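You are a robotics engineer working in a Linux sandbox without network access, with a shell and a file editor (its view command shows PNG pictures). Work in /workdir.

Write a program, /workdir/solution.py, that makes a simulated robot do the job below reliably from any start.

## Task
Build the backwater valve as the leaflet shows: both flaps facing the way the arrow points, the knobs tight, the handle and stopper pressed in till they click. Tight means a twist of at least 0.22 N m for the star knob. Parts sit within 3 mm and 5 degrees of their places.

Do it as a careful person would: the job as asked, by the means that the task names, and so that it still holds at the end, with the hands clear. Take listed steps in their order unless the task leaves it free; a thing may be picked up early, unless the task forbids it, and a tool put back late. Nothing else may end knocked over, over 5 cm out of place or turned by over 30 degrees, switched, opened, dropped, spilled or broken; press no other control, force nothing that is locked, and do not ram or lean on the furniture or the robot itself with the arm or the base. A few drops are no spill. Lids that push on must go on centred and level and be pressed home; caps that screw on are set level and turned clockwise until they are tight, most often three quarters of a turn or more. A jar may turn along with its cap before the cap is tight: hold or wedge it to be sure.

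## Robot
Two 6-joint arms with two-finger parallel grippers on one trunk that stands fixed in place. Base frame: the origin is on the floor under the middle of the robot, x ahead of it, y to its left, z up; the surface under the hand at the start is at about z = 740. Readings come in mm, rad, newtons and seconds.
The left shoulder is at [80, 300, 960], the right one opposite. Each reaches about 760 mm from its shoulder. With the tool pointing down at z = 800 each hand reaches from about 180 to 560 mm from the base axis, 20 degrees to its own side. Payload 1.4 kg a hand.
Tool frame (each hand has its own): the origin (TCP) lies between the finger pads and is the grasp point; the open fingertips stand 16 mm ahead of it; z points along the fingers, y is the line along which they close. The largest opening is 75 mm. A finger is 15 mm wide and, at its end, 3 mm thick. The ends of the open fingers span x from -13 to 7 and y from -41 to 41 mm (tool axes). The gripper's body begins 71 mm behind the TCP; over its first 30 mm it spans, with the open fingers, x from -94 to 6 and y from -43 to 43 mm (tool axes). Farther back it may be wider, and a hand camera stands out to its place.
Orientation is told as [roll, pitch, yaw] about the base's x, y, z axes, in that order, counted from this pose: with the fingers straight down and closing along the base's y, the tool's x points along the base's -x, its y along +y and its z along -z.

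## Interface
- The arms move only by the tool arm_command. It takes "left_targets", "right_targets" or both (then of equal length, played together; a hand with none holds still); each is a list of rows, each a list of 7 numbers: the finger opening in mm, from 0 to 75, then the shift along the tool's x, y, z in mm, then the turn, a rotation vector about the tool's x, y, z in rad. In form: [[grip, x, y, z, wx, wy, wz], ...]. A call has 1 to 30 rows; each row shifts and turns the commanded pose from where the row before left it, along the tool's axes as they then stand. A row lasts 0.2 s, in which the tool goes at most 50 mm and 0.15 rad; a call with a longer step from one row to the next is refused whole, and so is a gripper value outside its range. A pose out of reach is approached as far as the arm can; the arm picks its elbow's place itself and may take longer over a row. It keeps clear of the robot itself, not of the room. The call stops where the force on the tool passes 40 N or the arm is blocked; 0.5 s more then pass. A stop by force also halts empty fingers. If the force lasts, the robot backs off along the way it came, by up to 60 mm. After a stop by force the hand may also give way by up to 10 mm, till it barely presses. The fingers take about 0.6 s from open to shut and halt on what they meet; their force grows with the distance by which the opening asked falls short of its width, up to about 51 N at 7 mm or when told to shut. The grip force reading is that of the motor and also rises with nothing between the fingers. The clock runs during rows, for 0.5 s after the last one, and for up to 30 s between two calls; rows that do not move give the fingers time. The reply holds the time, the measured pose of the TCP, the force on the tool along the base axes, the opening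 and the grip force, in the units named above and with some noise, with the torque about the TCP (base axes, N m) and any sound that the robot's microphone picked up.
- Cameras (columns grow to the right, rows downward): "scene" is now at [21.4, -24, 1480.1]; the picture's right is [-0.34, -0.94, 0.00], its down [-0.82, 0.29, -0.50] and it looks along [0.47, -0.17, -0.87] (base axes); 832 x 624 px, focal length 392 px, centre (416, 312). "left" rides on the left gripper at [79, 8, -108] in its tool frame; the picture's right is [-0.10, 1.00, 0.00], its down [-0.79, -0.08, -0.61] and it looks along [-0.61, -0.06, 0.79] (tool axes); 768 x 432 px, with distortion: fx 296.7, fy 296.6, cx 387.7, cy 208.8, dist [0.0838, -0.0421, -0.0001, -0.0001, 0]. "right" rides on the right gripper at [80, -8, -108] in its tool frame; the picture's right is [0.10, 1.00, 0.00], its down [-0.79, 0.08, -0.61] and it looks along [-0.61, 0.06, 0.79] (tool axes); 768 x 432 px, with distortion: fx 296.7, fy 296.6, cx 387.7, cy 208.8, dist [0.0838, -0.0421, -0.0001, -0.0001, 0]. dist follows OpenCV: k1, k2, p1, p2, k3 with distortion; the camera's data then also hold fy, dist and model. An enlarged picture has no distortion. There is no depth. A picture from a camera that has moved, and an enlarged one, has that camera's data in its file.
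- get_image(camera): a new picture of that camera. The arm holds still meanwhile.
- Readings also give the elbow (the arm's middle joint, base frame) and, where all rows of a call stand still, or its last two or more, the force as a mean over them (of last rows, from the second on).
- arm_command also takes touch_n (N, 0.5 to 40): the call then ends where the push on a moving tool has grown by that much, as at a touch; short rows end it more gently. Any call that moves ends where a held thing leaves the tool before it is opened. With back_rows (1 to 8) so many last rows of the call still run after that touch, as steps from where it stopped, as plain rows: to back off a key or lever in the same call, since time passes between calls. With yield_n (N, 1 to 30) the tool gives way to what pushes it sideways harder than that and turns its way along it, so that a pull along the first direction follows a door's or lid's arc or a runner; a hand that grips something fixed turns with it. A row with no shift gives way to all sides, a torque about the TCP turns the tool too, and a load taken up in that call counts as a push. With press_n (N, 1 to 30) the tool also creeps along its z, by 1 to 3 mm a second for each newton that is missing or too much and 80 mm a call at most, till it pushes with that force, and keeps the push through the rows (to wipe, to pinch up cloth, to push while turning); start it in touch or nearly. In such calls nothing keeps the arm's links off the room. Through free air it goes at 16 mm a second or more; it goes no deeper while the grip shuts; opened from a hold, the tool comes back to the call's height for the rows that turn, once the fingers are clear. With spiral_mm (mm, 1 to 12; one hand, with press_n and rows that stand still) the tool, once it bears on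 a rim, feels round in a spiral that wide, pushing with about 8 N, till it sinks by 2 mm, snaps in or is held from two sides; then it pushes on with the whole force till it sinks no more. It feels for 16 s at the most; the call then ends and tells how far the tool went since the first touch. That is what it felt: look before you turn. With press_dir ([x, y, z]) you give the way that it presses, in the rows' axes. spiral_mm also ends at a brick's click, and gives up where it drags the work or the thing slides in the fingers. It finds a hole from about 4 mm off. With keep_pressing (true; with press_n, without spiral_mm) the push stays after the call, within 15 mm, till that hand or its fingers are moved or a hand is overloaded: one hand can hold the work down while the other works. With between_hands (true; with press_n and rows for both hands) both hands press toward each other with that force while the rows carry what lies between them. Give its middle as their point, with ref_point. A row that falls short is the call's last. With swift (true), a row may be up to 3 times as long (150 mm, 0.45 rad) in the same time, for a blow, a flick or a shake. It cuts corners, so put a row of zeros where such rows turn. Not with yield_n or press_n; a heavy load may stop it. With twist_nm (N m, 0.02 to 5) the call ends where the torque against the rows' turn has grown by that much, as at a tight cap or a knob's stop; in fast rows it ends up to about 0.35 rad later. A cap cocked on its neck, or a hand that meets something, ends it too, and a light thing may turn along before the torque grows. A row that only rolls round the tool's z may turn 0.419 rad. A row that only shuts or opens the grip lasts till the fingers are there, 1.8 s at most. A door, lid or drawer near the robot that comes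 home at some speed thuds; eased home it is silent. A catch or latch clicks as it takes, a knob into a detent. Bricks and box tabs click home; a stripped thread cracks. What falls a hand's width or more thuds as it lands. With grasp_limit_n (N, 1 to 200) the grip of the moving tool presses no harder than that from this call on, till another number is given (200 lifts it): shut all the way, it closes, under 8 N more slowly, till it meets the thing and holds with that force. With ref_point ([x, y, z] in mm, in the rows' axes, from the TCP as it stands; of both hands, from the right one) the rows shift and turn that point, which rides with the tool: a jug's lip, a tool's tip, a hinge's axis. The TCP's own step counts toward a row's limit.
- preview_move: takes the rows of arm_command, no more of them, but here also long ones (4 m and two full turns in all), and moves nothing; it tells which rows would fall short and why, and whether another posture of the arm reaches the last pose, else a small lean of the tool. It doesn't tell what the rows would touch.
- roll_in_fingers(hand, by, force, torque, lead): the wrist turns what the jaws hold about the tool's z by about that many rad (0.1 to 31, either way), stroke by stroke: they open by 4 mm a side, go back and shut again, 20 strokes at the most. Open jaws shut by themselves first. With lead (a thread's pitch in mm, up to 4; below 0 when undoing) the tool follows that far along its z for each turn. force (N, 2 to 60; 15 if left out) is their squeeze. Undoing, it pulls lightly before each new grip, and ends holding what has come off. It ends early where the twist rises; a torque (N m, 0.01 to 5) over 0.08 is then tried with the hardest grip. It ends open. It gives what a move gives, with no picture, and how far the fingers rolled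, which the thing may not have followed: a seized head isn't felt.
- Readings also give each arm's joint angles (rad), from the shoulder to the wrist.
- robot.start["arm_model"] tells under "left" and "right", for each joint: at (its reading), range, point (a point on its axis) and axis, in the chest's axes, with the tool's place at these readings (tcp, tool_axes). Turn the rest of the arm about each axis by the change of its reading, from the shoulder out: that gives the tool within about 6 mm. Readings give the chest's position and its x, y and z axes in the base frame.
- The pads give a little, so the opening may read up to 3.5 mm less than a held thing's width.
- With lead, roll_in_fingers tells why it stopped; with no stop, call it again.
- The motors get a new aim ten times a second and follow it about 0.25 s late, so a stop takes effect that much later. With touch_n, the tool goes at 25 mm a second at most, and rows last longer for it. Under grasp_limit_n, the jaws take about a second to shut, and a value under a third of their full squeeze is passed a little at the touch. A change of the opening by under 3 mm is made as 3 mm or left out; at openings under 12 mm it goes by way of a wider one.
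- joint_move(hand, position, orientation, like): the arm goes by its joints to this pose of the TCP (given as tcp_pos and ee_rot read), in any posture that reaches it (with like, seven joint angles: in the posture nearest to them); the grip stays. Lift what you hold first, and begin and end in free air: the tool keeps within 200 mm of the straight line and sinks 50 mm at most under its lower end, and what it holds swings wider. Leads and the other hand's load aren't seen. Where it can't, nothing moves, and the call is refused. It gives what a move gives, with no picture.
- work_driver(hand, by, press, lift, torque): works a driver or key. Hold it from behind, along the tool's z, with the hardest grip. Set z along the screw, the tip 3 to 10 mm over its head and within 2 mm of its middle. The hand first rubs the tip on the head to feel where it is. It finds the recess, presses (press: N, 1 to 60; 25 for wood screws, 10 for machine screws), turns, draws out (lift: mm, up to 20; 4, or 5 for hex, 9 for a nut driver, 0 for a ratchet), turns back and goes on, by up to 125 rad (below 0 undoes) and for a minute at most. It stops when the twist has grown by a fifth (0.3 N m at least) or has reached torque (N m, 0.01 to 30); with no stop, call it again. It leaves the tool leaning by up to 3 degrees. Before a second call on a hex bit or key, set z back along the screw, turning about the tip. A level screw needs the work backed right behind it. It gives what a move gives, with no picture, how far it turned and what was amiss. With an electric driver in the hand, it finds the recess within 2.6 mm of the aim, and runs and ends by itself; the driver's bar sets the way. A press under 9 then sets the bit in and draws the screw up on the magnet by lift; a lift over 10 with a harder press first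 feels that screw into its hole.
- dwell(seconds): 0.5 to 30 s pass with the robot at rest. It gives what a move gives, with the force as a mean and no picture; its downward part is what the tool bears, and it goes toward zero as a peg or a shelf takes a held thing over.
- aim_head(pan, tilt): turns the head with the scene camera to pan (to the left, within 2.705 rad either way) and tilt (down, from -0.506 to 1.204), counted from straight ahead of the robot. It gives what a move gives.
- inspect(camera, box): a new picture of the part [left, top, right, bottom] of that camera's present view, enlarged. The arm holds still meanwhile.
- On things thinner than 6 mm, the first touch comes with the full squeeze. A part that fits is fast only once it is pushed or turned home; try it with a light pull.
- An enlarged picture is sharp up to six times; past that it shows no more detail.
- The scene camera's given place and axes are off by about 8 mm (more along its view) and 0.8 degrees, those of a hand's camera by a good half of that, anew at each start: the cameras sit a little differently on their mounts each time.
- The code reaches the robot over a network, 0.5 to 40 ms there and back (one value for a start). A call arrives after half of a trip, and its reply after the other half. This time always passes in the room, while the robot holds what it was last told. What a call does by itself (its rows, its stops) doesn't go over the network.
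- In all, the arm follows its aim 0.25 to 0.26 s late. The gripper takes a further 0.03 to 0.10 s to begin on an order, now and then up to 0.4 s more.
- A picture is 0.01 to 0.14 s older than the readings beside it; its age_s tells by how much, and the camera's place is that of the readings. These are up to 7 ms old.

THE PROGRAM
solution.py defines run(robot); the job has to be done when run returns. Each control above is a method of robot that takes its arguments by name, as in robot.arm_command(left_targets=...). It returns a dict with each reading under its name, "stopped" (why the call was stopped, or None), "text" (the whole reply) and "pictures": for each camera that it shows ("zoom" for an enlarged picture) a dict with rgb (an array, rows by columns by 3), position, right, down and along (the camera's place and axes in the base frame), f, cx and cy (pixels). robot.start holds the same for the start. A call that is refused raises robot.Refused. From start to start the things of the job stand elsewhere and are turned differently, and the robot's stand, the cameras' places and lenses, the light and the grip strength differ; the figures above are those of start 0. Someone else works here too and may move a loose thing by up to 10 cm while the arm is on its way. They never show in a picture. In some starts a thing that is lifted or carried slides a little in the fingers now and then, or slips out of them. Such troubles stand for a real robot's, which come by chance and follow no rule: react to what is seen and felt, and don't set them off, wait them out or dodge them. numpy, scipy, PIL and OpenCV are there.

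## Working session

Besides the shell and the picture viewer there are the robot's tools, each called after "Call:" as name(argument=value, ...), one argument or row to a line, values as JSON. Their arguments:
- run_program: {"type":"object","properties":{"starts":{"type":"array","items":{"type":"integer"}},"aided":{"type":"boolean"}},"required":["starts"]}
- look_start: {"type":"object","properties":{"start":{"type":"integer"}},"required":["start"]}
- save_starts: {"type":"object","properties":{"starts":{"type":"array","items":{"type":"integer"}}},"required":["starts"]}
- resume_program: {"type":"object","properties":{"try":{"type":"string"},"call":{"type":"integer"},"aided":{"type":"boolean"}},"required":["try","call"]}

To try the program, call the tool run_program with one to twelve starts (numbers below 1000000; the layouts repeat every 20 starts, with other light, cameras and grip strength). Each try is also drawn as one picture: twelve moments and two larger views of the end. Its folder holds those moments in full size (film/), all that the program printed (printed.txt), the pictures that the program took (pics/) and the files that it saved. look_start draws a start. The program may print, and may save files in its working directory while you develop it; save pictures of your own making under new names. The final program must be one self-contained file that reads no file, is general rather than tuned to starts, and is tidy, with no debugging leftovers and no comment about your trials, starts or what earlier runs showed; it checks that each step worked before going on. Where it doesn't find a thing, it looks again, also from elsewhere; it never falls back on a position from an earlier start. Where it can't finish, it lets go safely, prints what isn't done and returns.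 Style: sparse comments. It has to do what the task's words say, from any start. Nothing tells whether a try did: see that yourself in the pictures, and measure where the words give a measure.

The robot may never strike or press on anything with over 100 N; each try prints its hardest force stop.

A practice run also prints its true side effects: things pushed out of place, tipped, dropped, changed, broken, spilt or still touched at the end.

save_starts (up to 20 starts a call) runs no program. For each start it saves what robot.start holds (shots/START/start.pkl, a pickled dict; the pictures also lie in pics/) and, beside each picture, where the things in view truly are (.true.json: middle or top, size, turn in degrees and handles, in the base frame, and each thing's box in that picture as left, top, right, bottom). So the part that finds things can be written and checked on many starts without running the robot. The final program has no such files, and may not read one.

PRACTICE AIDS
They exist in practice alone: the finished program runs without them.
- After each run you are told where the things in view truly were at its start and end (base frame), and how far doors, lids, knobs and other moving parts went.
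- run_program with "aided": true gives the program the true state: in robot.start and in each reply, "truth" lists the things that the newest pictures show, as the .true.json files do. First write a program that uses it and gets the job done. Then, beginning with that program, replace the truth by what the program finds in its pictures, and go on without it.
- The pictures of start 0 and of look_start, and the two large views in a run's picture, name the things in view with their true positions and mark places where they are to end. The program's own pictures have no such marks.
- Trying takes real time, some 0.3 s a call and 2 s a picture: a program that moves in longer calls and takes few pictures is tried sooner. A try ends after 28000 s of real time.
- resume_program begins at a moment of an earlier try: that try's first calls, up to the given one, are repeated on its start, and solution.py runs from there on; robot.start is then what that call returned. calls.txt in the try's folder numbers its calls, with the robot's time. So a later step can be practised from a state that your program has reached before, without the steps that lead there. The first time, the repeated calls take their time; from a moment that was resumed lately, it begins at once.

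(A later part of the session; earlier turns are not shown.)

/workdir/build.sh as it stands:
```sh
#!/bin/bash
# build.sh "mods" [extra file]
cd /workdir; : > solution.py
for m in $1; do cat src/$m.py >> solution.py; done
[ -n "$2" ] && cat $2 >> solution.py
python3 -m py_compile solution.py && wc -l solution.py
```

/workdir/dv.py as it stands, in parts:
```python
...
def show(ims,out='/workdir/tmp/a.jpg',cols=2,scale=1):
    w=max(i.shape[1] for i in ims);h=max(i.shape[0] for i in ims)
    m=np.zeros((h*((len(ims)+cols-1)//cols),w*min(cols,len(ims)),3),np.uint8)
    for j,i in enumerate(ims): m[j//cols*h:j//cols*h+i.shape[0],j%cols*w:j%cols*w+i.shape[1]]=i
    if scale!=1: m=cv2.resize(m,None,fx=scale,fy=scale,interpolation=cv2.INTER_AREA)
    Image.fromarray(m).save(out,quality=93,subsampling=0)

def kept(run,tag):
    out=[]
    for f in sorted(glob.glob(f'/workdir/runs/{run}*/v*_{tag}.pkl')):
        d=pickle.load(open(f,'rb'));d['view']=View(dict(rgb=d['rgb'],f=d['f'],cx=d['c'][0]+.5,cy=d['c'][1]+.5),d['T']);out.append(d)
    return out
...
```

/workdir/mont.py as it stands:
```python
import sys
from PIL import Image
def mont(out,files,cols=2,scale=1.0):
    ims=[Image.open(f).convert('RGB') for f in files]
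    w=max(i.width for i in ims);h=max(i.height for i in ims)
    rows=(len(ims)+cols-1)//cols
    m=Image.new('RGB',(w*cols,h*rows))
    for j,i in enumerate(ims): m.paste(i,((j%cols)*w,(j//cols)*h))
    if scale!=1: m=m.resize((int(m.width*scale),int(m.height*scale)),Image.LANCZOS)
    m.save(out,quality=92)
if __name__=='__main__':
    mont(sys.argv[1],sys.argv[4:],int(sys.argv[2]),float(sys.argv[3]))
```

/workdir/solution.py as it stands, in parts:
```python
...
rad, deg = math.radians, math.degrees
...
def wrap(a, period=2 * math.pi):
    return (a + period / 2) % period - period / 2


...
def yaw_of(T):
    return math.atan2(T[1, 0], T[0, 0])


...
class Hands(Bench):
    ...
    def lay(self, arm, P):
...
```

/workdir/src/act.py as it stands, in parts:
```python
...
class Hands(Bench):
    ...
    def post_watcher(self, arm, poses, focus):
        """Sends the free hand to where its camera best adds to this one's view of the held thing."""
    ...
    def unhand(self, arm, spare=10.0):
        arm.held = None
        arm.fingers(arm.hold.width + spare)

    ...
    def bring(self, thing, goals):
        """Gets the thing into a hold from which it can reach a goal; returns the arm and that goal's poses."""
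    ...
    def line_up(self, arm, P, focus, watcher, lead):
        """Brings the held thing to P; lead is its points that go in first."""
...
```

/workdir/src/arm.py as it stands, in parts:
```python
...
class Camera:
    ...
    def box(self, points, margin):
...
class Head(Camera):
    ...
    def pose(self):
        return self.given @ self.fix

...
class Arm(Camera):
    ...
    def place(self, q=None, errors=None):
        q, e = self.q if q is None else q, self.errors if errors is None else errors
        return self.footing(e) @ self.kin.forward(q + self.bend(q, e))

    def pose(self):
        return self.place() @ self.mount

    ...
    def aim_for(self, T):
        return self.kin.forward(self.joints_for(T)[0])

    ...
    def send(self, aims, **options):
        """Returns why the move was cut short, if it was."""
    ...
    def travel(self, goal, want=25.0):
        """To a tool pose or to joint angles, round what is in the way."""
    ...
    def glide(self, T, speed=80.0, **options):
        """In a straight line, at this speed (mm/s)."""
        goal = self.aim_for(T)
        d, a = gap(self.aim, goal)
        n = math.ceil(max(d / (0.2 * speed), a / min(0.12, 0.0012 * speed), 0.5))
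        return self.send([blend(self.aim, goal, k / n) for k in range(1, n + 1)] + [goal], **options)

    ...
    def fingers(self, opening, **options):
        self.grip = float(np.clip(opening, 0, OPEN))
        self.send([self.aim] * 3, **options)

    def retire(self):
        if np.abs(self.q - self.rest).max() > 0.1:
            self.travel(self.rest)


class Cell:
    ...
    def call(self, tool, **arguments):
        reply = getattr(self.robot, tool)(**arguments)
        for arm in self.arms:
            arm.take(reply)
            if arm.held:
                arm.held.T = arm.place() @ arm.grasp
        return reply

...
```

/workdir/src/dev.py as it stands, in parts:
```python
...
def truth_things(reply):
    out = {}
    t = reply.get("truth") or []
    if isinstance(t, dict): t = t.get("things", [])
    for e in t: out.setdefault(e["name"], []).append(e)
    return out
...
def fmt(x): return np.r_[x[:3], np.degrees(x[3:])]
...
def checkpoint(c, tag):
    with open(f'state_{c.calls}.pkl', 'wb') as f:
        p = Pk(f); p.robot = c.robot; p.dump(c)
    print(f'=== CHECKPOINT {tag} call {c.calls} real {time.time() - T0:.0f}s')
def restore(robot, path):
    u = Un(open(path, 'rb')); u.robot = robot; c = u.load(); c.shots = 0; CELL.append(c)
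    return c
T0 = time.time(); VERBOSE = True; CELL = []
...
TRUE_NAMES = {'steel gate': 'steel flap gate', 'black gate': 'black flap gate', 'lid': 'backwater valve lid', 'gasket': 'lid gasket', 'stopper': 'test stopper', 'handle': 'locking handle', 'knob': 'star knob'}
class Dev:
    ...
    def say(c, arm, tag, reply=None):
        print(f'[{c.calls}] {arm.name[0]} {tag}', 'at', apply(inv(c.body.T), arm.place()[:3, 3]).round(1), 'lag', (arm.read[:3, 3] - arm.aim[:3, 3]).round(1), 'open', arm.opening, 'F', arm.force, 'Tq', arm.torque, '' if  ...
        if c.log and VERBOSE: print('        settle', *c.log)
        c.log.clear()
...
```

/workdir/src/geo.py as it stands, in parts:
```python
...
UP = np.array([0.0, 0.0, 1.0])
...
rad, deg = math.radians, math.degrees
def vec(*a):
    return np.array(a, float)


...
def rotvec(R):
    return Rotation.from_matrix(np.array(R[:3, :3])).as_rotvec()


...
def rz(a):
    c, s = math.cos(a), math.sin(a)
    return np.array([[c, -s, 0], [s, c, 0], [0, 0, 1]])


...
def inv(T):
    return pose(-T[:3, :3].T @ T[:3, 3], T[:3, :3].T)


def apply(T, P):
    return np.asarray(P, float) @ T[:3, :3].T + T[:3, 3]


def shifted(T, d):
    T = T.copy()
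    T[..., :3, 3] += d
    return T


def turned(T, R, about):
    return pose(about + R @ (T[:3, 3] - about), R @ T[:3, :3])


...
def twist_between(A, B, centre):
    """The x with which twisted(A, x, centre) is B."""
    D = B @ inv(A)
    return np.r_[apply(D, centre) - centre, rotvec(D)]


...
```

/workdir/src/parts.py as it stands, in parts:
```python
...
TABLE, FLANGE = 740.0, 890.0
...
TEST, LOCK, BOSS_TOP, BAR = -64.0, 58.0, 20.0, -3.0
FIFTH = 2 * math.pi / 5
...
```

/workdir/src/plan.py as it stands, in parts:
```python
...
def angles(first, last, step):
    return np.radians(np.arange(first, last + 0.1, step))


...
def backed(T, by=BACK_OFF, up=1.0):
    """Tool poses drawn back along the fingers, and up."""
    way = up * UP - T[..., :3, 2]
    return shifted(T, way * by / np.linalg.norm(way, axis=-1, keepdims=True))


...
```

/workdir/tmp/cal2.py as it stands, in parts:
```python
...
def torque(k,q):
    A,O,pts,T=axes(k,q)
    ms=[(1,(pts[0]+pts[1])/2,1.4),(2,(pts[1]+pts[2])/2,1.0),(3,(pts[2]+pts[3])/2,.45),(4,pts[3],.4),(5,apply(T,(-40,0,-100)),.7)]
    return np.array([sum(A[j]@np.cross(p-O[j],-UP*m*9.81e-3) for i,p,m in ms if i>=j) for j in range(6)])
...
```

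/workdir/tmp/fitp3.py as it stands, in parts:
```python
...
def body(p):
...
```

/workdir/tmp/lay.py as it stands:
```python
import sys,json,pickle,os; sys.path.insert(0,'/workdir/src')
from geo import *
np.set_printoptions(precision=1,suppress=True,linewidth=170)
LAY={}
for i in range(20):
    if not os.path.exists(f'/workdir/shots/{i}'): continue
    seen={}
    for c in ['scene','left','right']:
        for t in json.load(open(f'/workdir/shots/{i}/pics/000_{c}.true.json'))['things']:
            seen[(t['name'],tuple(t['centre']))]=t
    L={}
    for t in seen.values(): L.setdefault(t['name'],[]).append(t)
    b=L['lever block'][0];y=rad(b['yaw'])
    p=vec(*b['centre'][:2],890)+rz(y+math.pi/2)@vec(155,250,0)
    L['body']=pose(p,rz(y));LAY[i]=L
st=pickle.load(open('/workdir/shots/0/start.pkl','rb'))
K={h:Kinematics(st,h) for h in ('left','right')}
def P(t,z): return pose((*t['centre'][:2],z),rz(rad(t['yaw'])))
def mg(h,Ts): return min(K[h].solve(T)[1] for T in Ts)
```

Call:
resume_program(
  try="013_start2",
  call=350,
  aided=true,
)

```text
start 2: the program ran to its end; ended at 723 s after 114 calls; force stops 0; side effects: bw knob2 is still touched; picture: runs/014_start2/film.png
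truly, at the start (base frame, mm): steel flap gate middle [567.0, 204.0, 815.0], turned -178.0 degrees; black flap gate middle [637.0, 206.0, 815.0], turned -178.0 degrees; lid gasket middle [404.0, 229.0, 757.0], turned -90.0 degrees; backwater valve lid middle [600.0, -415.0, 758.0], turned 85.0 degrees; star knob middle [350.0, 65.0, 753.0], turned 76.0 degrees; star knob middle [357.0, -31.0, 753.0], turned 53.0 degrees; star knob middle [398.0, -177.0, 753.0], turned 10.0 degrees; star knob middle [416.0, 48.0, 753.0], turned -129.0 degrees; locking handle middle [481.0, -221.0, 752.0], turned -95.0 degrees; test stopper middle [434.0, -75.0, 756.0], turned -91.0 degrees; lever block middle [415.0, -290.0, 757.0], turned -90.0 degrees; gasket rest middle [404.0, 229.0, 748.0], turned -90.0 degrees; gate rack middle [607.0, 205.0, 762.0], turned 2.0 degrees
truly, at the end (base frame, mm): lid gasket middle [569.0, -41.0, 891.0], turned -90.0 degrees; backwater valve lid middle [571.0, -40.0, 911.0], turned -90.0 degrees; star knob middle [350.0, 65.0, 753.0], turned 76.0 degrees; star knob middle [357.0, -31.0, 753.0], turned 53.0 degrees; star knob middle [493.0, -138.0, 918.0], turned -101.0 degrees; star knob middle [416.0, 48.0, 753.0], turned -129.0 degrees; locking handle middle [481.0, -221.0, 752.0], turned -95.0 degrees; test stopper middle [434.0, -75.0, 756.0], turned -91.0 degrees; lever block middle [415.0, -290.0, 757.0], turned -90.0 degrees; backwater valve leaflet middle [868.0, -371.0, 873.0], turned -103.0 degrees; gate rack middle [604.0, 204.0, 762.0], turned 1.0 degrees; gasket rest middle [404.0, 229.0, 748.0], turned -90.0 degrees
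[-0.08 -0.18  0.03] 
[420] l stroke 3 at [ 92.2 -80.   37. ] lag [-0.8 -2.6  0.3] open 36.0 F [-1.   2.2 -0.3] Tq [-0.23 -0.04  0.02] 
     [(array([ 96., -78.,  30.]), 115.0, 0)]
[424] l regrip at [ 96.9 -85.8  37.8] lag [-1.1 -0.   1.1] open 36.4 F [-0.6 -0.9  3. ] Tq [ 0.03  0.12 -0.03] 
[425] l stroke 4 at [ 90.6 -80.6  37.4] lag [-1.4 -1.   0.9] open 36.0 F [-1.3  2.1 -0.5] Tq [-0.13  0.04  0.03] 
     [(array([ 96., -76.,  30.]), 43.0, 0)]
[429] l regrip at [ 97.3 -85.3  36.6] lag [-0.6 -0.4  0.2] open 36.4 F [-1.5  1.7 -0.8] Tq [-0.05  0.01  0.  ] 
[430] l stroke 5 at [ 91.6 -80.   36. ] lag [-0.8 -2.  -0.2] open 36.4 F [-2.3  2.4 -0.2] Tq [-0.05  0.05  0.04] 
     [(array([ 98., -76.,  30.]), -28.0, 0)]
[434] l regrip at [ 97.5 -84.1  36.7] lag [ 0.6 -0.6  0.5] open 36.4 F [-1.5  1.8  0.2] Tq [-0.1  -0.09 -0.06] 
[435] l stroke 6 at [ 91.9 -79.4  35.9] lag [-0.2 -2.3 -0.1] open 36.4 F [-3.2  1.7  0.5] Tq [-0.02 -0.01  0.06] 
     [(array([ 98., -77.,  30.]), -101.0, 0)]
[439] l regrip at [ 97.2 -84.8  36. ] lag [-0.2 -0.3  0.1] open 36.4 F [-1.8  2.4  0.2] Tq [-0.08 -0.16  0.02] 
[440] l stroke 7 at [ 91.3 -80.   35.3] lag [-0.8 -1.7 -0.4] open 36.4 F [-2.4  1.9  1.1] Tq [-0.2  -0.1  -0.01] 
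     [(array([ 97., -78.,  29.]), -173.0, 0)]
[444] l regrip at [ 97.4 -85.9  35.6] lag [-1.2 -0.5 -0.1] open 36.0 F [-1.2  0.6  1.8] Tq [-0.02 -0.03 -0.09] 
[445] l stroke 8 at [ 91.1 -80.6  35.1] lag [-1.4 -1.5 -0.4] open 36.0 F [-1.8  1.6  0.3] Tq [-0.19 -0.01  0.02] 
     [(array([ 96., -78.,  29.]), 115.0, 0)]
[449] l regrip at [ 97.5 -84.5  35.2] lag [ 0.2 -0.6 -0.2] open 36.4 F [-3.2  3.3 -0.1] Tq [-0.08 -0.12  0.05] 
[450] l stroke 9 at [ 91.9 -80.   35. ] lag [-0.8 -2.3 -0.2] open 36.4 F [-2.5  2.1 -0.2] Tq [-0.2  -0.05  0.04] 
     [(array([ 96., -76.,  29.]), 43.0, 0)]
[454] l regrip at [ 97.5 -86.1  34.8] lag [-1.4 -0.7 -0.4] open 36.4 F [-2.4  3.3  0.9] Tq [-0.08 -0.11  0.03] 
[455] l stroke 10 at [ 90.6 -80.1  34.2] lag [-0.9 -1.  -0.8] open 36.4 F [0.8 0.  2.5] Tq [0.29 0.21 0.03] 
     [(array([ 98., -76.,  29.]), -28.0, 0)]
[459] l regrip at [ 97.7 -85.   35.2] lag [-0.3 -0.8  0.3] open 36.4 F [-0.6 -0.4  2.5] Tq [0.07 0.09 0.04] 
[460] l stroke 11 at [ 92.4 -80.7  34.2] lag [-1.5 -2.8 -0.5] open 36.4 F [-2.8  2.5  0.5] Tq [-0.17 -0.04  0.04] 
     [(array([ 98., -77.,  28.]), -101.0, 0)]
[464] l regrip at [ 97.9 -86.   33.5] lag [-1.3 -1.1 -1.2] open 36.4 F [0.8 0.6 1.4] Tq [-0.26  0.11 -0.02] 
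=== CHECKPOINT knob 2 started call 464 real 362s
```

```bash
cd /workdir; head -50 runs/014_start2/printed.txt | cut -c1-170 | sed 's/  */ /g'; cd runs/014_start2; python3 ../../mont.py ../../tmp/a.jpg 2 0.8 $(ls o*watch.jpg | sed -n '2p') $(ls o*top.jpg | sed -n '2p') $(ls o*held.jpg | sed -n '3p') $(ls o*spot.jpg | sed -n '2p')
```

```text
PLAN Lw36([0,-1,12] 52) put15
 354_spot sup 0.84 n 154 moved [-0.3 -1.4 1.7 -0.2 -0.1 0.7]
[357] l reach at [ 123.6 -188.2 -105.5] lag [-0.3 0. -0.5] open 50.0 F [ 0.3 -1.2 -0.8] Tq [ 0.02 0.03 -0.01] 
 358_spot sup 0.84 n 164 moved [ 0.3 0.8 0.5 -0.5 -0.2 0.6]
[364] l reach at [ 130.5 -178.9 -126.1] lag [0.9 0.1 0.9] open 50.0 F [-0.2 -1.1 0.2] Tq [0.03 0. 0. ] 
[365] l clasp at [ 130.9 -179.6 -126.3] lag [ 0.2 -0.3 0.7] open 36.4 F [-0.4 0. 0.4] Tq [-0.01 -0.01 0.04] 
[366] l lift at [ 129.4 -179.9 -91.1] lag [-0.3 1.5 0.2] open 36.4 F [ 0.6 -1. -0.8] Tq [-0.02 0.04 -0.01] 
 367_held sup 0.79 n 127 moved [-0.1 1.3 1.1 -1.2 0.1 0.7]
PLAN put15
=== CHECKPOINT knob 2 held call 367 real 206s
 watcher 0.9619933735225533 [0.41 0.44 0.45 0.45 0.47] 50
 377_held sup 0.78 n 100 moved [ 0.8 0.8 0.7 -0.5 -1.3 1.1]
 377_valve sup 0.72 n 547 moved [-2. 0.2 2.3 -0.1 -0.1 0.2]
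 378_valve sup 0.74 n 823 moved [-0.3 1.6 0.6 0.6 0.1 0.1]
 378_watch sup 0.62 n 43 moved [-3.7 1.4 0.6 -0. 0.1 -0.9]
[378] l line up at [ 95.1 -85.2 45.3] lag [-0.5 0.5 2.8] open 36.4 F [-0.3 0.9 -1.3] Tq [ 0. -0.03 -0.05] (np.float64(0.87), 0.25)
 382_held sup 0.80 n 97 moved [ 2.7 -0.6 -0.3 -0.1 0.1 -0.2]
 382_valve sup 0.73 n 538 moved [ 0.2 1. 0.4 -0.1 0.1 0.1]
 383_valve sup 0.75 n 822 moved [ 0. -0.1 -0. 0. 0. 0.1]
 383_watch sup 0.66 n 42 moved [-3.2 1.2 0.7 -0. 0.1 -0.7]
[383] l line up at [ 97.5 -85.7 44.8] lag [-0.3 -0.5 0. ] open 36.4 F [-1.3 1.6 -0.2] Tq [0. 0. 0.] (np.float64(0.73), 0.26)
 387_held sup 0.80 n 97 moved [ 3. -1. -0.4 -0.4 0.1 0. ]
 387_valve sup 0.73 n 538 moved [-0.8 -0.4 1.2 -0. -0. 0.1]
 388_valve sup 0.74 n 817 moved [ 0. -0. -0. 0. 0. 0.]
 388_watch sup 0.63 n 44 moved [-3.6 1.3 0.7 0.1 -0.1 -0.4]
[388] l line up at [ 96.3 -84.5 43.6] lag [ 0. -0.3 -0.3] open 36.4 F [ 2. -2.6 -0.7] Tq [ 0. -0.01 -0.01] (np.float64(0.69), 0.26)
[399] l settled at [ 96.5 -85. 43.2] lag [-0.3 0.2 -1.6] open 36.0 F [ 1.1 -1.4 0.5] Tq [-0.01 0. 0.01] 1.7683807257589348
lean 51.019616277365 [(array([ 96., -76., 35.]), 41.0, 1)]
=== CHECKPOINT knob 2 over call 400 real 258s
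[401] l down at [ 95.7 -84.6 38.5] lag [0. 0. 0.] open 36.0 F [-2.7 2.3 -0.7] Tq [-0.22 -0.21 0.02] stopped in row 5 (left hand): the force on the tool changed by as m
[ 0.05 1.15 -6.36 0.16 0.29 0.24] [(array([ 96., -76., 31.]), 41.0, 0)]
 403_held sup 0.80 n 98 moved [ 2.3 -0.8 -0.2 -0.5 -0.9 -0.1]
 403_valve sup 0.73 n 526 moved [-0.3 0.8 -0.5 -0. 0.1 -0. ]
 404_valve sup 0.73 n 806 moved [ 0.1 -0.2 0.1 0. -0. 0. ]
 404_watch sup 0.70 n 42 moved [-3. 1. 0.6 0.1 0.1 -0.5]
[-0.01 0.41 -5.49 -0.15 -0.69 -0.33]
[405] l stroke 0 at [ 91. -80.7 38.4] lag [-1.5 -1.4 0.9] open 36.0 F [-2.2 3.3 0.3] Tq [-0.22 -0.01 0.01] 
 [(array([ 98., -76., 31.]), -30.0, 0)]
[409] l regrip at [ 97.6 -84.8 38.5] lag [-0.1 -0.8 1.1] open 36.0 F [0.7 0.3 3.4] Tq [ 0.07 0.09 -0.04] 
[410] l stroke 1 at [ 91.7 -80. 38.2] lag [-0.8 -2.1 1. ] open 36.0 F [0.3 0.7 0.7] Tq [-0.25 0.13 0.04] 
 [(array([ 98., -77., 31.]), -102.0, 0)]
[414] l regrip at [ 97.5 -84.8 37.6] lag [-0.1 -0.7 0.4] open 36.0 F [ 0.2 -0.9 1.2] Tq [0.08 0.15 0. ] 
[415] l stroke 2 at [ 90.4 -78.9 36.8] lag [ 0.3 -0.8 -0.2] open 36.0 F [-1.1 1.2 0.4] Tq [-0.1 0.01 0.06] 
 [(array([ 97., -78., 31.]), -173.0, 0)]
[419] l regrip at [ 97.4 -84. 37.4] lag [ 0.7 -0.6 0.5] open 36.4 F [-1.7 2.1 0.3] Tq [-0.08 -0.18 0.03] 
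[420] l stroke 3 at [ 92.2 -80. 37. ] lag [-0.8 -2.6 0.3] open 36.0 F [-1. 2.2 -0.3] Tq [-0.23 -0.04 0.02] 
 [(array([ 96., -78., 30.]), 115.0, 0)]
[424] l regrip at [ 96.9 -85.8 37.8] lag [-1.1 -0. 1.1] open 36.4 F [-0.6 -0.9 3. ] Tq [ 0.03 0.12 -0.03] 
[425] l stroke 4 at [ 90.6 -80.6 37.4] lag [-1.4 -1. 0.9] open 36.0 F [-1.3 2.1 -0.5] Tq [-0.13 0.04 0.03] 
 [(array([ 96., -76., 30.]), 43.0, 0)]ls: cannot access 'o*top.jpg': No such file or directory
```

View /workdir/tmp/a.jpg

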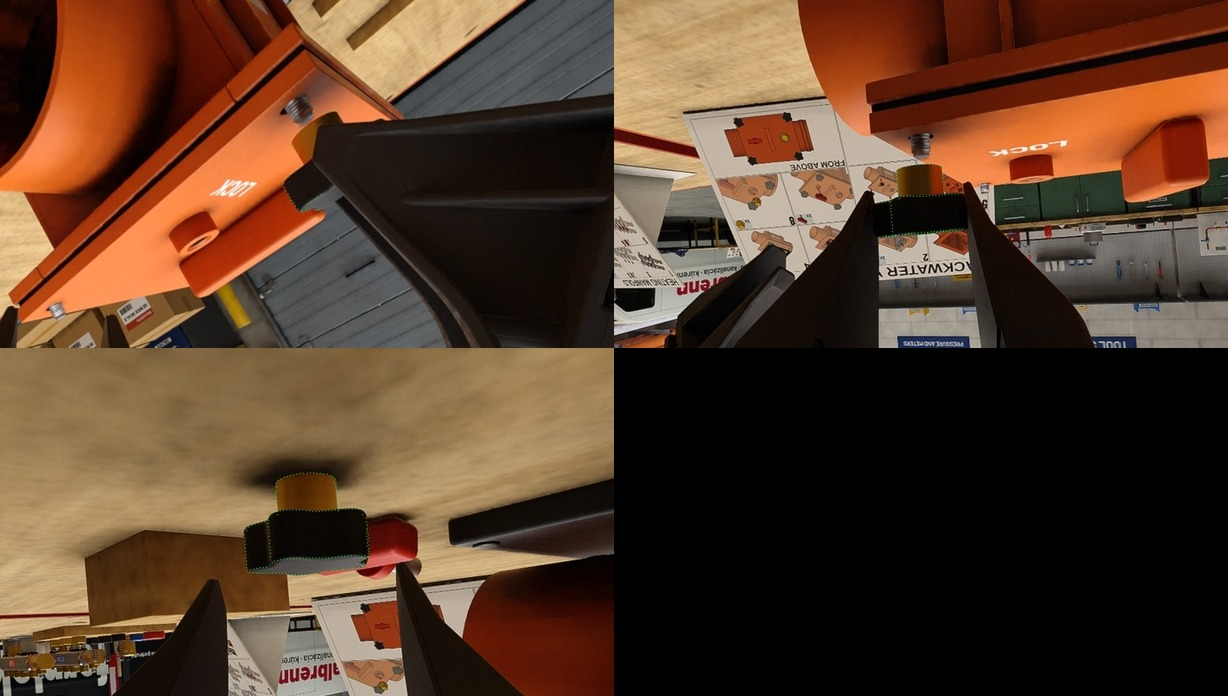

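```bash
cd /workdir && cat > tmp/e8.py <<'E'
def main(robot):
    global VERBOSE; VERBOSE = False
    c = restore(robot, '/workdir/runs/014_start2/state_464.pkl'); arm = c.arms[0]; w = c.arms[1]
    at = lambda x, y, z, a=0: c.body.T @ pose((x, y, z), rz(a))
    def true(name, x, y):
        r = c.call('inspect', camera='scene', box=c.head.box(apply(c.body.T, [(x, y, 20)]), 60)); out = []
        for t in truth_things(r).get(TRUE_NAMES[name], []):
            p = apply(inv(c.body.T) @ c.W, vec(*t['centre']))
            if np.hypot(p[0] - x, p[1] - y) < 60: out.append((p.round(1), t['yaw'], t.get('tilt')))
        return out
    x, y = 97, -77; axis = apply(c.body.T, (x, y, 0)); T0 = arm.place(); tight = False
    for k in range(24):
        T = shifted(T0, -0.25 * k * UP); arc = [arm.aim_for(turned(T, rz(-FIFTH * s), axis)) for s in np.linspace(0, 1, 10)]
        stop = arm.send(arc[1:] + arc[-1:], twist_nm=0.25)
        print(k, 'z %.1f' % (arm.place()[2, 3] - FLANGE), 'turned %.0f' % deg(rotvec(arm.place() @ inv(T))[2]), 'Tq', arm.torque, 'F', arm.force, 'open', arm.opening, stop)
        if stop:
            print(true('knob', x, y)); T = arm.place()
            for j in range(1, 9):
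                arm.send([arm.aim_for(turned(T, rz(-0.06 * j), axis))] * 4)
                print('   more', j, 'turned %.1f' % deg(rotvec(arm.place() @ inv(T))[2]), 'Tq', arm.torque, 'F', arm.force, 'open', arm.opening)
                if arm.torque[2] > 0.8: break
            print(true('knob', x, y)); arm.aim = arm.read; break
        arm.fingers(50); arm.send(arc[::-1][1:] + arc[:1]); arm.fingers(0)
    arm.fingers(52); arm.glide(backed(arm.place(), 50)); c.things['knob 2'].T = at(x, y, 11); w.retire(); arm.retire(); print(true('knob', x, y))
    checkpoint(c, 'knob done')
    for name, x, seat, turns in (('stopper', TEST, 11.5, angles(0, 345, 15)), ('handle', LOCK, -8, (0, math.pi))):
        t = c.things[name]
        arm, poses = c.bring(t, [(0, [at(x, 0, 35, a), at(x, 0, seat, a)]) for a in turns])
        arm.travel(shifted(poses[0], 10 * UP) @ inv(arm.grasp))
        focus = apply(c.body.T, [(x, 0, 10), (x, 0, 80)])
        w = c.post_watcher(arm, poses, focus)
        P = shifted(poses[0], -8 * UP)
        c.line_up(arm, P, focus, w, np.array([(0, 0, 0), (0, 0, 12.)]))
        print('lean', deg(math.acos(-arm.place()[2, 2])), true(name, x, 0))
        checkpoint(c, name + ' over')
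        stop = arm.glide(shifted(poses[-1], -3 * UP) @ inv(arm.grasp), 10, touch_n=6)
        c.say(arm, 'down', stop); print(fmt(twist_between(poses[-1], t.T, t.T[:3, 3])), true(name, x, 0))
        for f in (10, 18, 26, 30):
            down = arm.read[:3, :3].T @ -UP
            stop = arm.send([arm.aim] * 12, press_n=f, press_dir=[float(v) for v in down]); arm.aim = arm.read
            print(c.reply['text'].split('time_s')[0][:250]); c.say(arm, f'press {f}', stop); print(fmt(twist_between(poses[-1], t.T, t.T[:3, 3])), true(name, x, 0))
        c.unhand(arm); arm.glide(backed(arm.place(), 50)); w.retire(); arm.retire(); print(true(name, x, 0)); t.T = poses[-1]
        checkpoint(c, name + ' done')
E
./build.sh "geo vis parts hand arm cal plan act dev" tmp/e8.py
```

```text
1666 solution.py
```

Call:
resume_program(
  try="014_start2",
  call=464,
  aided=true,
)

```text
start 2: the program ran to its end; ended at 996 s after 159 calls; force stops 1, the hardest at 42 N; side effects: bw lever is still touched; picture: runs/015_start2/film.png
truly, at the start (base frame, mm): steel flap gate middle [567.0, 204.0, 815.0], turned -178.0 degrees; black flap gate middle [637.0, 206.0, 815.0], turned -178.0 degrees; lid gasket middle [404.0, 229.0, 757.0], turned -90.0 degrees; backwater valve lid middle [600.0, -415.0, 758.0], turned 85.0 degrees; star knob middle [350.0, 65.0, 753.0], turned 76.0 degrees; star knob middle [357.0, -31.0, 753.0], turned 53.0 degrees; star knob middle [398.0, -177.0, 753.0], turned 10.0 degrees; star knob middle [416.0, 48.0, 753.0], turned -129.0 degrees; locking handle middle [481.0, -221.0, 752.0], turned -95.0 degrees; test stopper middle [434.0, -75.0, 756.0], turned -91.0 degrees; lever block middle [415.0, -290.0, 757.0],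 turned -90.0 degrees; gasket rest middle [404.0, 229.0, 748.0], turned -90.0 degrees; gate rack middle [607.0, 205.0, 762.0], turned 2.0 degrees
truly, at the end (base frame, mm): lid gasket middle [569.0, -41.0, 891.0], turned -90.0 degrees; backwater valve lid middle [571.0, -40.0, 911.0], turned -90.0 degrees; star knob middle [350.0, 65.0, 753.0], turned 76.0 degrees; star knob middle [357.0, -31.0, 753.0], turned 53.0 degrees; star knob middle [494.0, -136.0, 914.0], turned 51.0 degrees; star knob middle [416.0, 48.0, 753.0], turned -129.0 degrees; locking handle middle [487.0, -234.0, 750.0], turned -102.0 degrees; test stopper middle [571.0, 24.0, 917.0], turned -97.0 degrees; lever block middle [415.0, -290.0, 757.0], turned -90.0 degrees; backwater valve leaflet middle [868.0, -371.0, 873.0], turned -103.0 degrees; gate rack middle [604.0, 204.0, 762.0], turned 1.0 degrees
, -88.0, 1)]
=== CHECKPOINT stopper over call 593 real 371s
[594] l down at [-64.1  -6.9  45.3] lag [0. 0. 0.] open 24.8 F [ 2.  -0.7  1.6] Tq [0.   0.02 0.01] stopped in row 10 (left hand): the force on the tool changed by as muc
[ 1.25 -0.19  1.48 -0.23 -0.45  0.11] [(array([-64.,   1.,  29.]), -88.0, 1)]

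[596] l press 10 at [-65.   -6.8  42.6] lag [0. 0. 0.] open 24.8 F [-3.6  0.9  9.9] Tq [ 0.07  0.13 -0.01] 
[ 1.61  0.69 -1.14 -0.26 -0.86  0.14] [(array([-64.,   1.,  28.]), -88.0, 1)]
   SOUND 598 heard: snap

[598] l press 18 at [-64.7  -6.9  38.9] lag [0. 0. 0.] open 24.8 F [-9.4  0.8 18.1] Tq [0.25 0.06 0.07] 
[ 1.99  0.62 -4.77  0.22 -1.61 -0.28] [(array([-64.,   1.,  27.]), -88.0, 0)]

[600] l press 26 at [-64.7  -7.   33.3] lag [0. 0. 0.] open 24.8 F [-12.9   2.   26.1] Tq [0.16 0.14 0.1 ] 
[  2.33   0.74 -10.28   0.31  -2.    -0.25] [(array([-64.,   1.,  27.]), -88.0, 0)]

[602] l press 30 at [-66.   -7.7  27.4] lag [0. 0. 0.] open 24.8 F [-16.9   1.8  30.7] Tq [0.34 0.05 0.11] 
[  2.05   2.75 -16.05   1.12  -2.26  -0.34] [(array([-64.,   1.,  27.]), -89.0, 0)]
[(array([-64.,   1.,  27.]), -97.0, 0)]
=== CHECKPOINT stopper done call 608 real 413s
PLAN Rw22([0,-4,30] 68) lay[ 476. -538.] Rw56([0,-3,47] 75) put-8
   611_spot sup 0.69 n 265 moved [-1.5  0.2  1.5  0.1  0.6  0.2]
[614] r reach at [ 179.4 -104.5 -105.1] lag [ 0.2  0.2 -0.7] open 35.7 F [ 0.8 -0.5 -0.4] Tq [-0.01  0.01  0.  ] 
   615_spot sup 0.69 n 267 moved [ 0.9  0.3 -0.9 -0.1 -0.2  0.1]
[621] r reach at [ 179.5  -81.3 -116.4] lag [0. 0. 0.] open 35.7 F [-2.4 -1.  11.6] Tq [ 0.   -0.01 -0.01] stopped in row 5 (right hand): the force on the tool changed by as muc
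[622] r clasp at [ 178.9  -79.9 -118. ] lag [ 1.4  0.6 -1.6] open 0.0 F [0.5 0.8 4.5] Tq [-0.01 -0.03  0.  ] 
Traceback (most recent call last):
  File "solution.py", line 1617, in run
    try: main(robot)
         ~~~~^^^^^^^
  File "solution.py", line 1651, in main
    arm, poses = c.bring(t, [(0, [at(x, 0, 35, a), at(x, 0, seat, a)]) for a in turns])
                 ~~~~~~~^^^^^^^^^^^^^^^^^^^^^^^^^^^^^^^^^^^^^^^^^^^^^^^^^^^^^^^^^^^^^^^
  File "solution.py", line 1495, in bring
    self.take(thing, *step)
    ~~~~~~~~~^^^^^^^^^^^^^^
  File "solution.py", line 1456, in take
    self.clasp(arm, thing, grip)
    ~~~~~~~~~~^^^^^^^^^^^^^^^^^^
  File "solution.py", line 1438, in clasp
    raise Trouble(f"the {thing.name} was not gripped")
<run_path>.Trouble: the handle was not gripped

=== CHECKPOINT crash call 623 real 435s
```

```bash
cd /workdir/runs/015_start2 && head -48 printed.txt | cut -c1-190 | sed 's/  */ /g'; python3 ../../mont.py ../../tmp/a.jpg 2 0.8 o611_spot.jpg o615_spot.jpg $(ls o*watch.jpg | tail -1) $(ls o*held.jpg | tail -1); grep -n -i "stop" calls.txt | head
```

```text
0 z 32.9 turned -71 Tq [0.01 0.29 0.06] F [-0.8 1.2 0.2] open 36.0 None
1 z 31.9 turned -71 Tq [0.09 0.06 0. ] F [-1.3 -0.7 0.3] open 36.4 None
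2 z 31.7 turned -72 Tq [-0.19 -0.05 0.02] F [-2. 3.1 0.4] open 36.4 None
3 z 30.8 turned -71 Tq [ 0.18 0.13 -0.01] F [-0.4 0.9 0.4] open 36.4 None
4 z 31.1 turned -71 Tq [-0.08 0.08 0.03] F [1.9 0.5 0.6] open 36.4 None
5 z 31.6 turned -71 Tq [-0.18 0.04 0.06] F [-0.6 0.9 -0.5] open 36.4 None
6 z 30.2 turned -71 Tq [-0.2 -0.01 0.08] F [ 0.8 1.8 -0.3] open 36.4 None
7 z 30.1 turned -71 Tq [0.14 0.18 0.01] F [0.2 0.4 1.2] open 36.4 None
8 z 28.4 turned -71 Tq [-0.12 -0.03 0.05] F [-1.4 1.5 0.5] open 36.0 None
9 z 30.7 turned -71 Tq [-0.19 -0.01 0.06] F [-0.5 1.3 0.5] open 36.4 None
10 z 28.5 turned -71 Tq [-0.34 0.01 0.08] F [-2.6 2.4 0.1] open 36.4 None
11 z 28.3 turned -71 Tq [0.02 0.13 0.03] F [-0.8 2.4 -0.3] open 36.4 None
12 z 28.5 turned -71 Tq [-0.1 0.05 0.02] F [-2.5 2.8 -0.1] open 36.4 None
13 z 28.7 turned -71 Tq [-0.23 0.11 0.09] F [-1.4 2.2 0.1] open 36.4 None
14 z 28.8 turned -71 Tq [ 0.11 0.29 -0.06] F [ 2.6 -0.6 1.6] open 36.4 None
15 z 28.1 turned -71 Tq [0.2 0.13 0.05] F [-0.1 -0.1 1.5] open 36.4 None
16 z 28.2 turned -71 Tq [-0.15 0.05 0.05] F [-1.5 1.9 -0.5] open 36.4 None
17 z 27.4 turned -43 Tq [-0.17 0.07 -0.15] F [1.8 0.2 0.5] open 36.4 stopped in row 7 (left hand): the torque grew by the amount asked; the commanded pose is now the measured one
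[(array([ 96., -77., 24.]), 75.0, 0)]
 more 1 turned -1.0 Tq [ 0.04 -0.02 0.19] F [-2.4 1.7 -0.3] open 36.4
 more 2 turned -4.3 Tq [ 0.05 -0.05 0.29] F [ 0.4 -0.5 -0.6] open 36.4
 more 3 turned -7.0 Tq [0.03 0.05 0.36] F [ 1.3 -2.6 0.2] open 36.4
 more 4 turned -10.5 Tq [0.04 0.04 0.38] F [-1.8 0. 0.9] open 36.4
 more 5 turned -13.9 Tq [0.08 0.05 0.37] F [-1.3 0.1 -0.2] open 36.4
 more 6 turned -17.1 Tq [0.24 0.09 0.43] F [-0.4 -1.4 0.9] open 36.4
 more 7 turned -20.7 Tq [0.22 0.04 0.46] F [-2.3 -1.2 0.3] open 36.4
 more 8 turned -24.3 Tq [0.15 0.08 0.4 ] F [-1.9 -1.3 0.2] open 36.4
[(array([ 96., -76., 24.]), 51.0, 0)]
[(array([ 96., -76., 24.]), 51.0, 0)]
=== CHECKPOINT knob done call 549 real 304s
PLAN Lw26([0,0,22] 38) put12
 553_spot sup 0.76 n 232 moved [ 1. -0.6 0.9 -0.2 -0.9 -0.7]
[559] l reach at [ 35.1 -151.9 -92.6] lag [ 0.2 -0.1 -0.2] open 44.5 F [-0.2 -0.2 -0.7] Tq [ 0.01 0.02 -0.02] 
 560_spot sup 0.73 n 234 moved [ 1.8 0.6 0.5 -0. -0.4 -1.2]
[563] l reach at [ 34.7 -142.5 -116.1] lag [-0.3 -0.3 -0.4] open 44.5 F [ 0.4 0.1 -0.7] Tq [-0.02 -0.02 -0.01] 
[564] l clasp at [ 34.9 -142.9 -115.5] lag [-0.7 -0.5 0.2] open 24.8 F [ 0. -0.7 -0.6] Tq [-0.01 -0.05 0.01] 
[565] l lift at [ 33.8 -142.9 -82. ] lag [ 0. 1.1 -1.5] open 24.8 F [-0.8 -0.7 -1.1] Tq [ 0.02 -0.02 -0.02] 
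 566_held sup 0.63 n 178 moved [-0.2 -0. 0.5 0. -0.4 -0. ]
PLAN put12
 watcher 0.6971469336961393 [0.42 0.44 0.44 0.44 0.44] 50
 572_held sup 0.74 n 124 moved [-0.2 -0.1 0.5 -0.2 0.4 -0. ]
 572_valve sup 0.65 n 291 moved [ 1.5 0.8 0.5 -0.2 -0. -0.1]
 573_valve sup 0.61 n 167 moved [ 0.6 1.6 1.5 -0.5 -0. -0.4]
 573_watch sup 0.80 n 71 moved [-1.2 0.3 0.3 1. 0.7 -0.1]
[573] l line up at [-63.4 -10.4 59.8] lag [0.2 0. 0.5] open 24.8 F [1.2 0.4 0.5] Tq [-0.03 0. -0.01] (np.float64(3.32), 0.2)
 576_held sup 0.76 n 121 moved [ 0.4 -0.3 0.1 -0.7 -1.5 0. ]
 576_valve sup 0.66 n 291 moved [ 0.8 1.9 0.8 -0. -0. 0.1]
 577_valve sup 0.58 n 168 moved [ 0.1 0.1 -0. -0. 0. -0.1]
```

View /workdir/tmp/a.jpg

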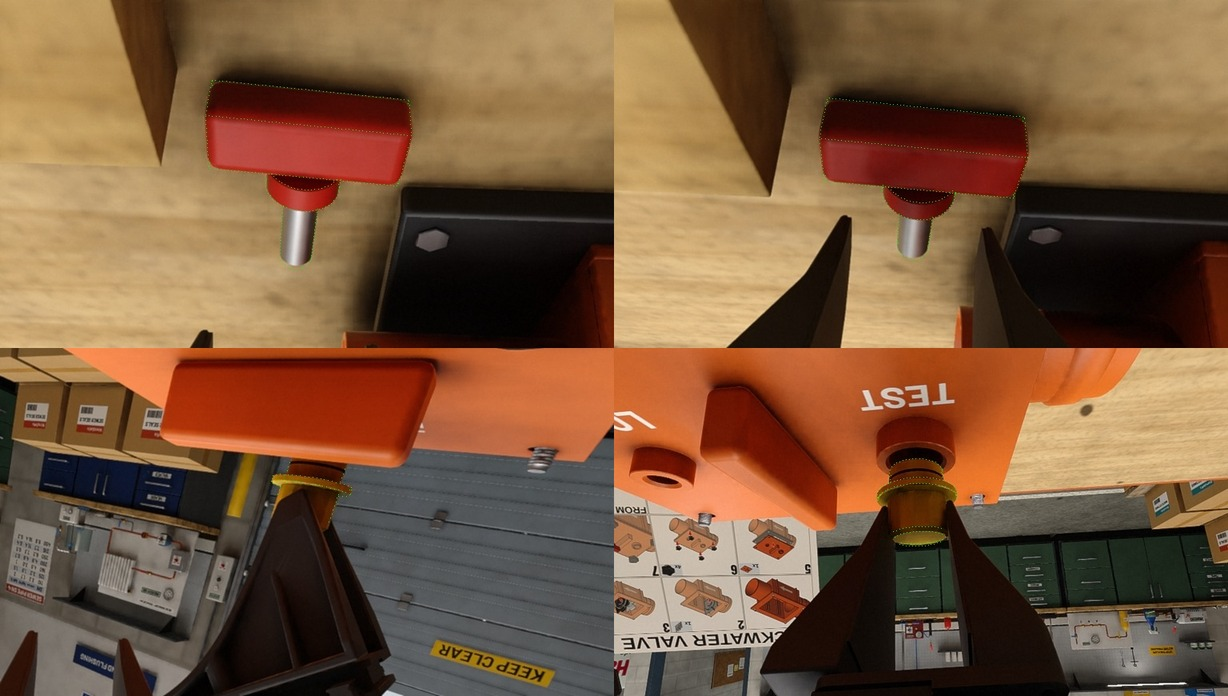

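```bash
cd /workdir
for d in runs/006*; do echo $d $(stat -c %y $d/solution.py $d/printed.txt $d/film.png 2>/dev/null | cut -c12-19); done; ls runs/006_start0; python3 - <<'E'
exec(open('/workdir/tmp/lay.py').read())
for i,L in LAY.items():
    B=inv(L['body']);f=lambda n:[(np.round(apply(B,vec(*t['centre']))).astype(int).tolist(),round(deg(wrap(rad(t['yaw'])-yaw_of(L['body'])))),t.get('tilt')) for t in L.get(n,[])]
    print(i,round(deg(yaw_of(L['body']))),L['body'][:2,3],'leaf',f('backwater valve leaflet'),'steel',f('steel flap gate'),'black',f('black flap gate'),'lid',f('backwater valve lid'))
print(set(n for L in LAY.values() for n in L));print([L.get('backwater valve leaflet') for L in LAY.values()][:3], LAY[1]['locking handle'])
E
python3 - <<'E'
exec(open('/workdir/dv.py').read())
show([d['view'].rgb for d in kept('006','wide')],cols=3,scale=.75)
E
```

```text
runs/006_start0 05:54:15 05:54:15 00:00:00
runs/006_start13 05:54:15 05:54:16 00:00:00
runs/006_start14 05:54:32 05:54:32 00:00:00
runs/006_start15 05:54:15 05:54:15 00:00:00
runs/006_start4 05:54:15 05:54:16 00:00:00
runs/006_start5 05:54:31 05:54:31 00:00:00
calls.txt
film
film.png
pics
printed.txt
solution.py
v000_wide.pkl
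0 -90 [ 470. -340.] leaf [] steel [([-366, 37, -75], -121, 2)] black [([-330, 97, -75], -121, 2)] lid [([340, 21, -132], 1, 0)]
1 -90 [570. -90.] leaf [] steel [([-276, 112, -75], -104, 2)] black [([-259, 179, -75], -104, 2)] lid [([385, 18, -132], -87, 0)]
2 -90 [570. -40.] leaf [] steel [([-244, -3, -75], -88, 2)] black [([-246, 67, -75], -88, 2)] lid [([375, 30, -132], 175, 0)]
3 -90 [570.  10.] leaf [] steel [([-309, 151, -75], -120, 2)] black [([-275, 212, -75], -120, 2)] lid [([311, 29, -132], -6, 0)]
4 -45 [431.8 374.4] leaf [([287, 297, -17], -11, 0)] steel [([-300, 76, -75], -112, 2)] black [([-274, 141, -75], -112, 2)] lid [([338, 1, -132], 174, 0)]
5 -90 [570. -40.] leaf [] steel [([-211, 135, -75], -94, 2)] black [([-205, 205, -75], -94, 2)] lid [([305, 19, -132], 5, 0)]
6 -90 [ 570. -140.] leaf [] steel [([-339, 55, -75], -105, 2)] black [([-321, 123, -75], -105, 2)] lid [([291, 15, -132], 92, 0)]
8 -90 [570. -40.] leaf [] steel [([-266, 73, -75], -86, 2)] black [([-271, 143, -75], -86, 2)] lid [([328, 7, -132], 7, 0)]
9 -90 [570. -90.] leaf [] steel [([-320, 88, -75], -121, 2)] black [([-284, 148, -75], -121, 2)] lid [([326, 26, -132], 90, 0)]
10 -90 [570. -40.] leaf [] steel [([-314, 89, -75], -126, 2)] black [([-272, 146, -75], -126, 2)] lid [([446, 30, -132], 175, 0)]
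11 -90 [570.  10.] leaf [] steel [([-292, 121, -75], -70, 2)] black [([-316, 187, -75], -70, 2)] lid [([305, 41, -132], -1, 0)]
12 -90 [570. -90.] leaf [([315, 268, -17], -21, 0)] steel [([-211, 99, -75], -57, 2)] black [([-249, 158, -75], -57, 2)] lid [([424, -64, -132], 172, 0)]
13 -45 [360.8 445.4] leaf [([275, 290, -17], -17, 0)] steel [([-290, 95, -75], -78, 2)] black [([-305, 164, -75], -78, 2)] lid [([313, 15, -132], -1, 0)]
14 -90 [470. 260.] leaf [([343, 300, -17], -18, 0)] steel [([-333, 30, -75], -77, 2)] black [([-349, 99, -75], -77, 2)] lid [([353, 14, -132], -3, 0)]
15 -135 [ 374.4 -431.8] leaf [([286, 295, -17], -8, 0)] steel [([-293, 101, -75], -81, 2)] black [([-304, 170, -75], -81, 2)] lid [([364, 22, -132], -5, 0)]
16 -90 [570.  10.] leaf [] steel [([-299, 104, -75], -110, 2)] black [([-275, 170, -75], -110, 2)] lid [([433, 4, -132], -91, 0)]
17 -90 [570. -40.] leaf [] steel [([-256, 42, -75], -93, 2)] black [([-253, 112, -75], -93, 2)] lid [([285, 34, -132], 7, 0)]
18 -90 [570. -90.] leaf [] steel [([-319, 106, -75], -103, 2)] black [([-303, 174, -75], -103, 2)] lid [([399, -9, -132], 90, 0)]
19 -90 [570.  10.] leaf [] steel [([-266, 112, -75], -115, 2)] black [([-237, 176, -75], -115, 2)] lid [([442, -74, -132], 13, 0)]
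{'lid gasket', 'gate rack', 'lever block', 'backwater valve lid', 'star knob', 'black flap gate', 'gasket rest', 'test stopper', 'steel flap gate', 'body', 'backwater valve leaflet', 'locking handle'}
[None, None, None] [{'name': 'locking handle', 'centre': [450.0, -280.0, 769.0], 'size': [56.0, 22.0, 58.0], 'yaw': -72.0, 'tilt': 0, 'foot_top_z': [740.0, 798.0], 'box': [641, 243, 716, 287]}]
```

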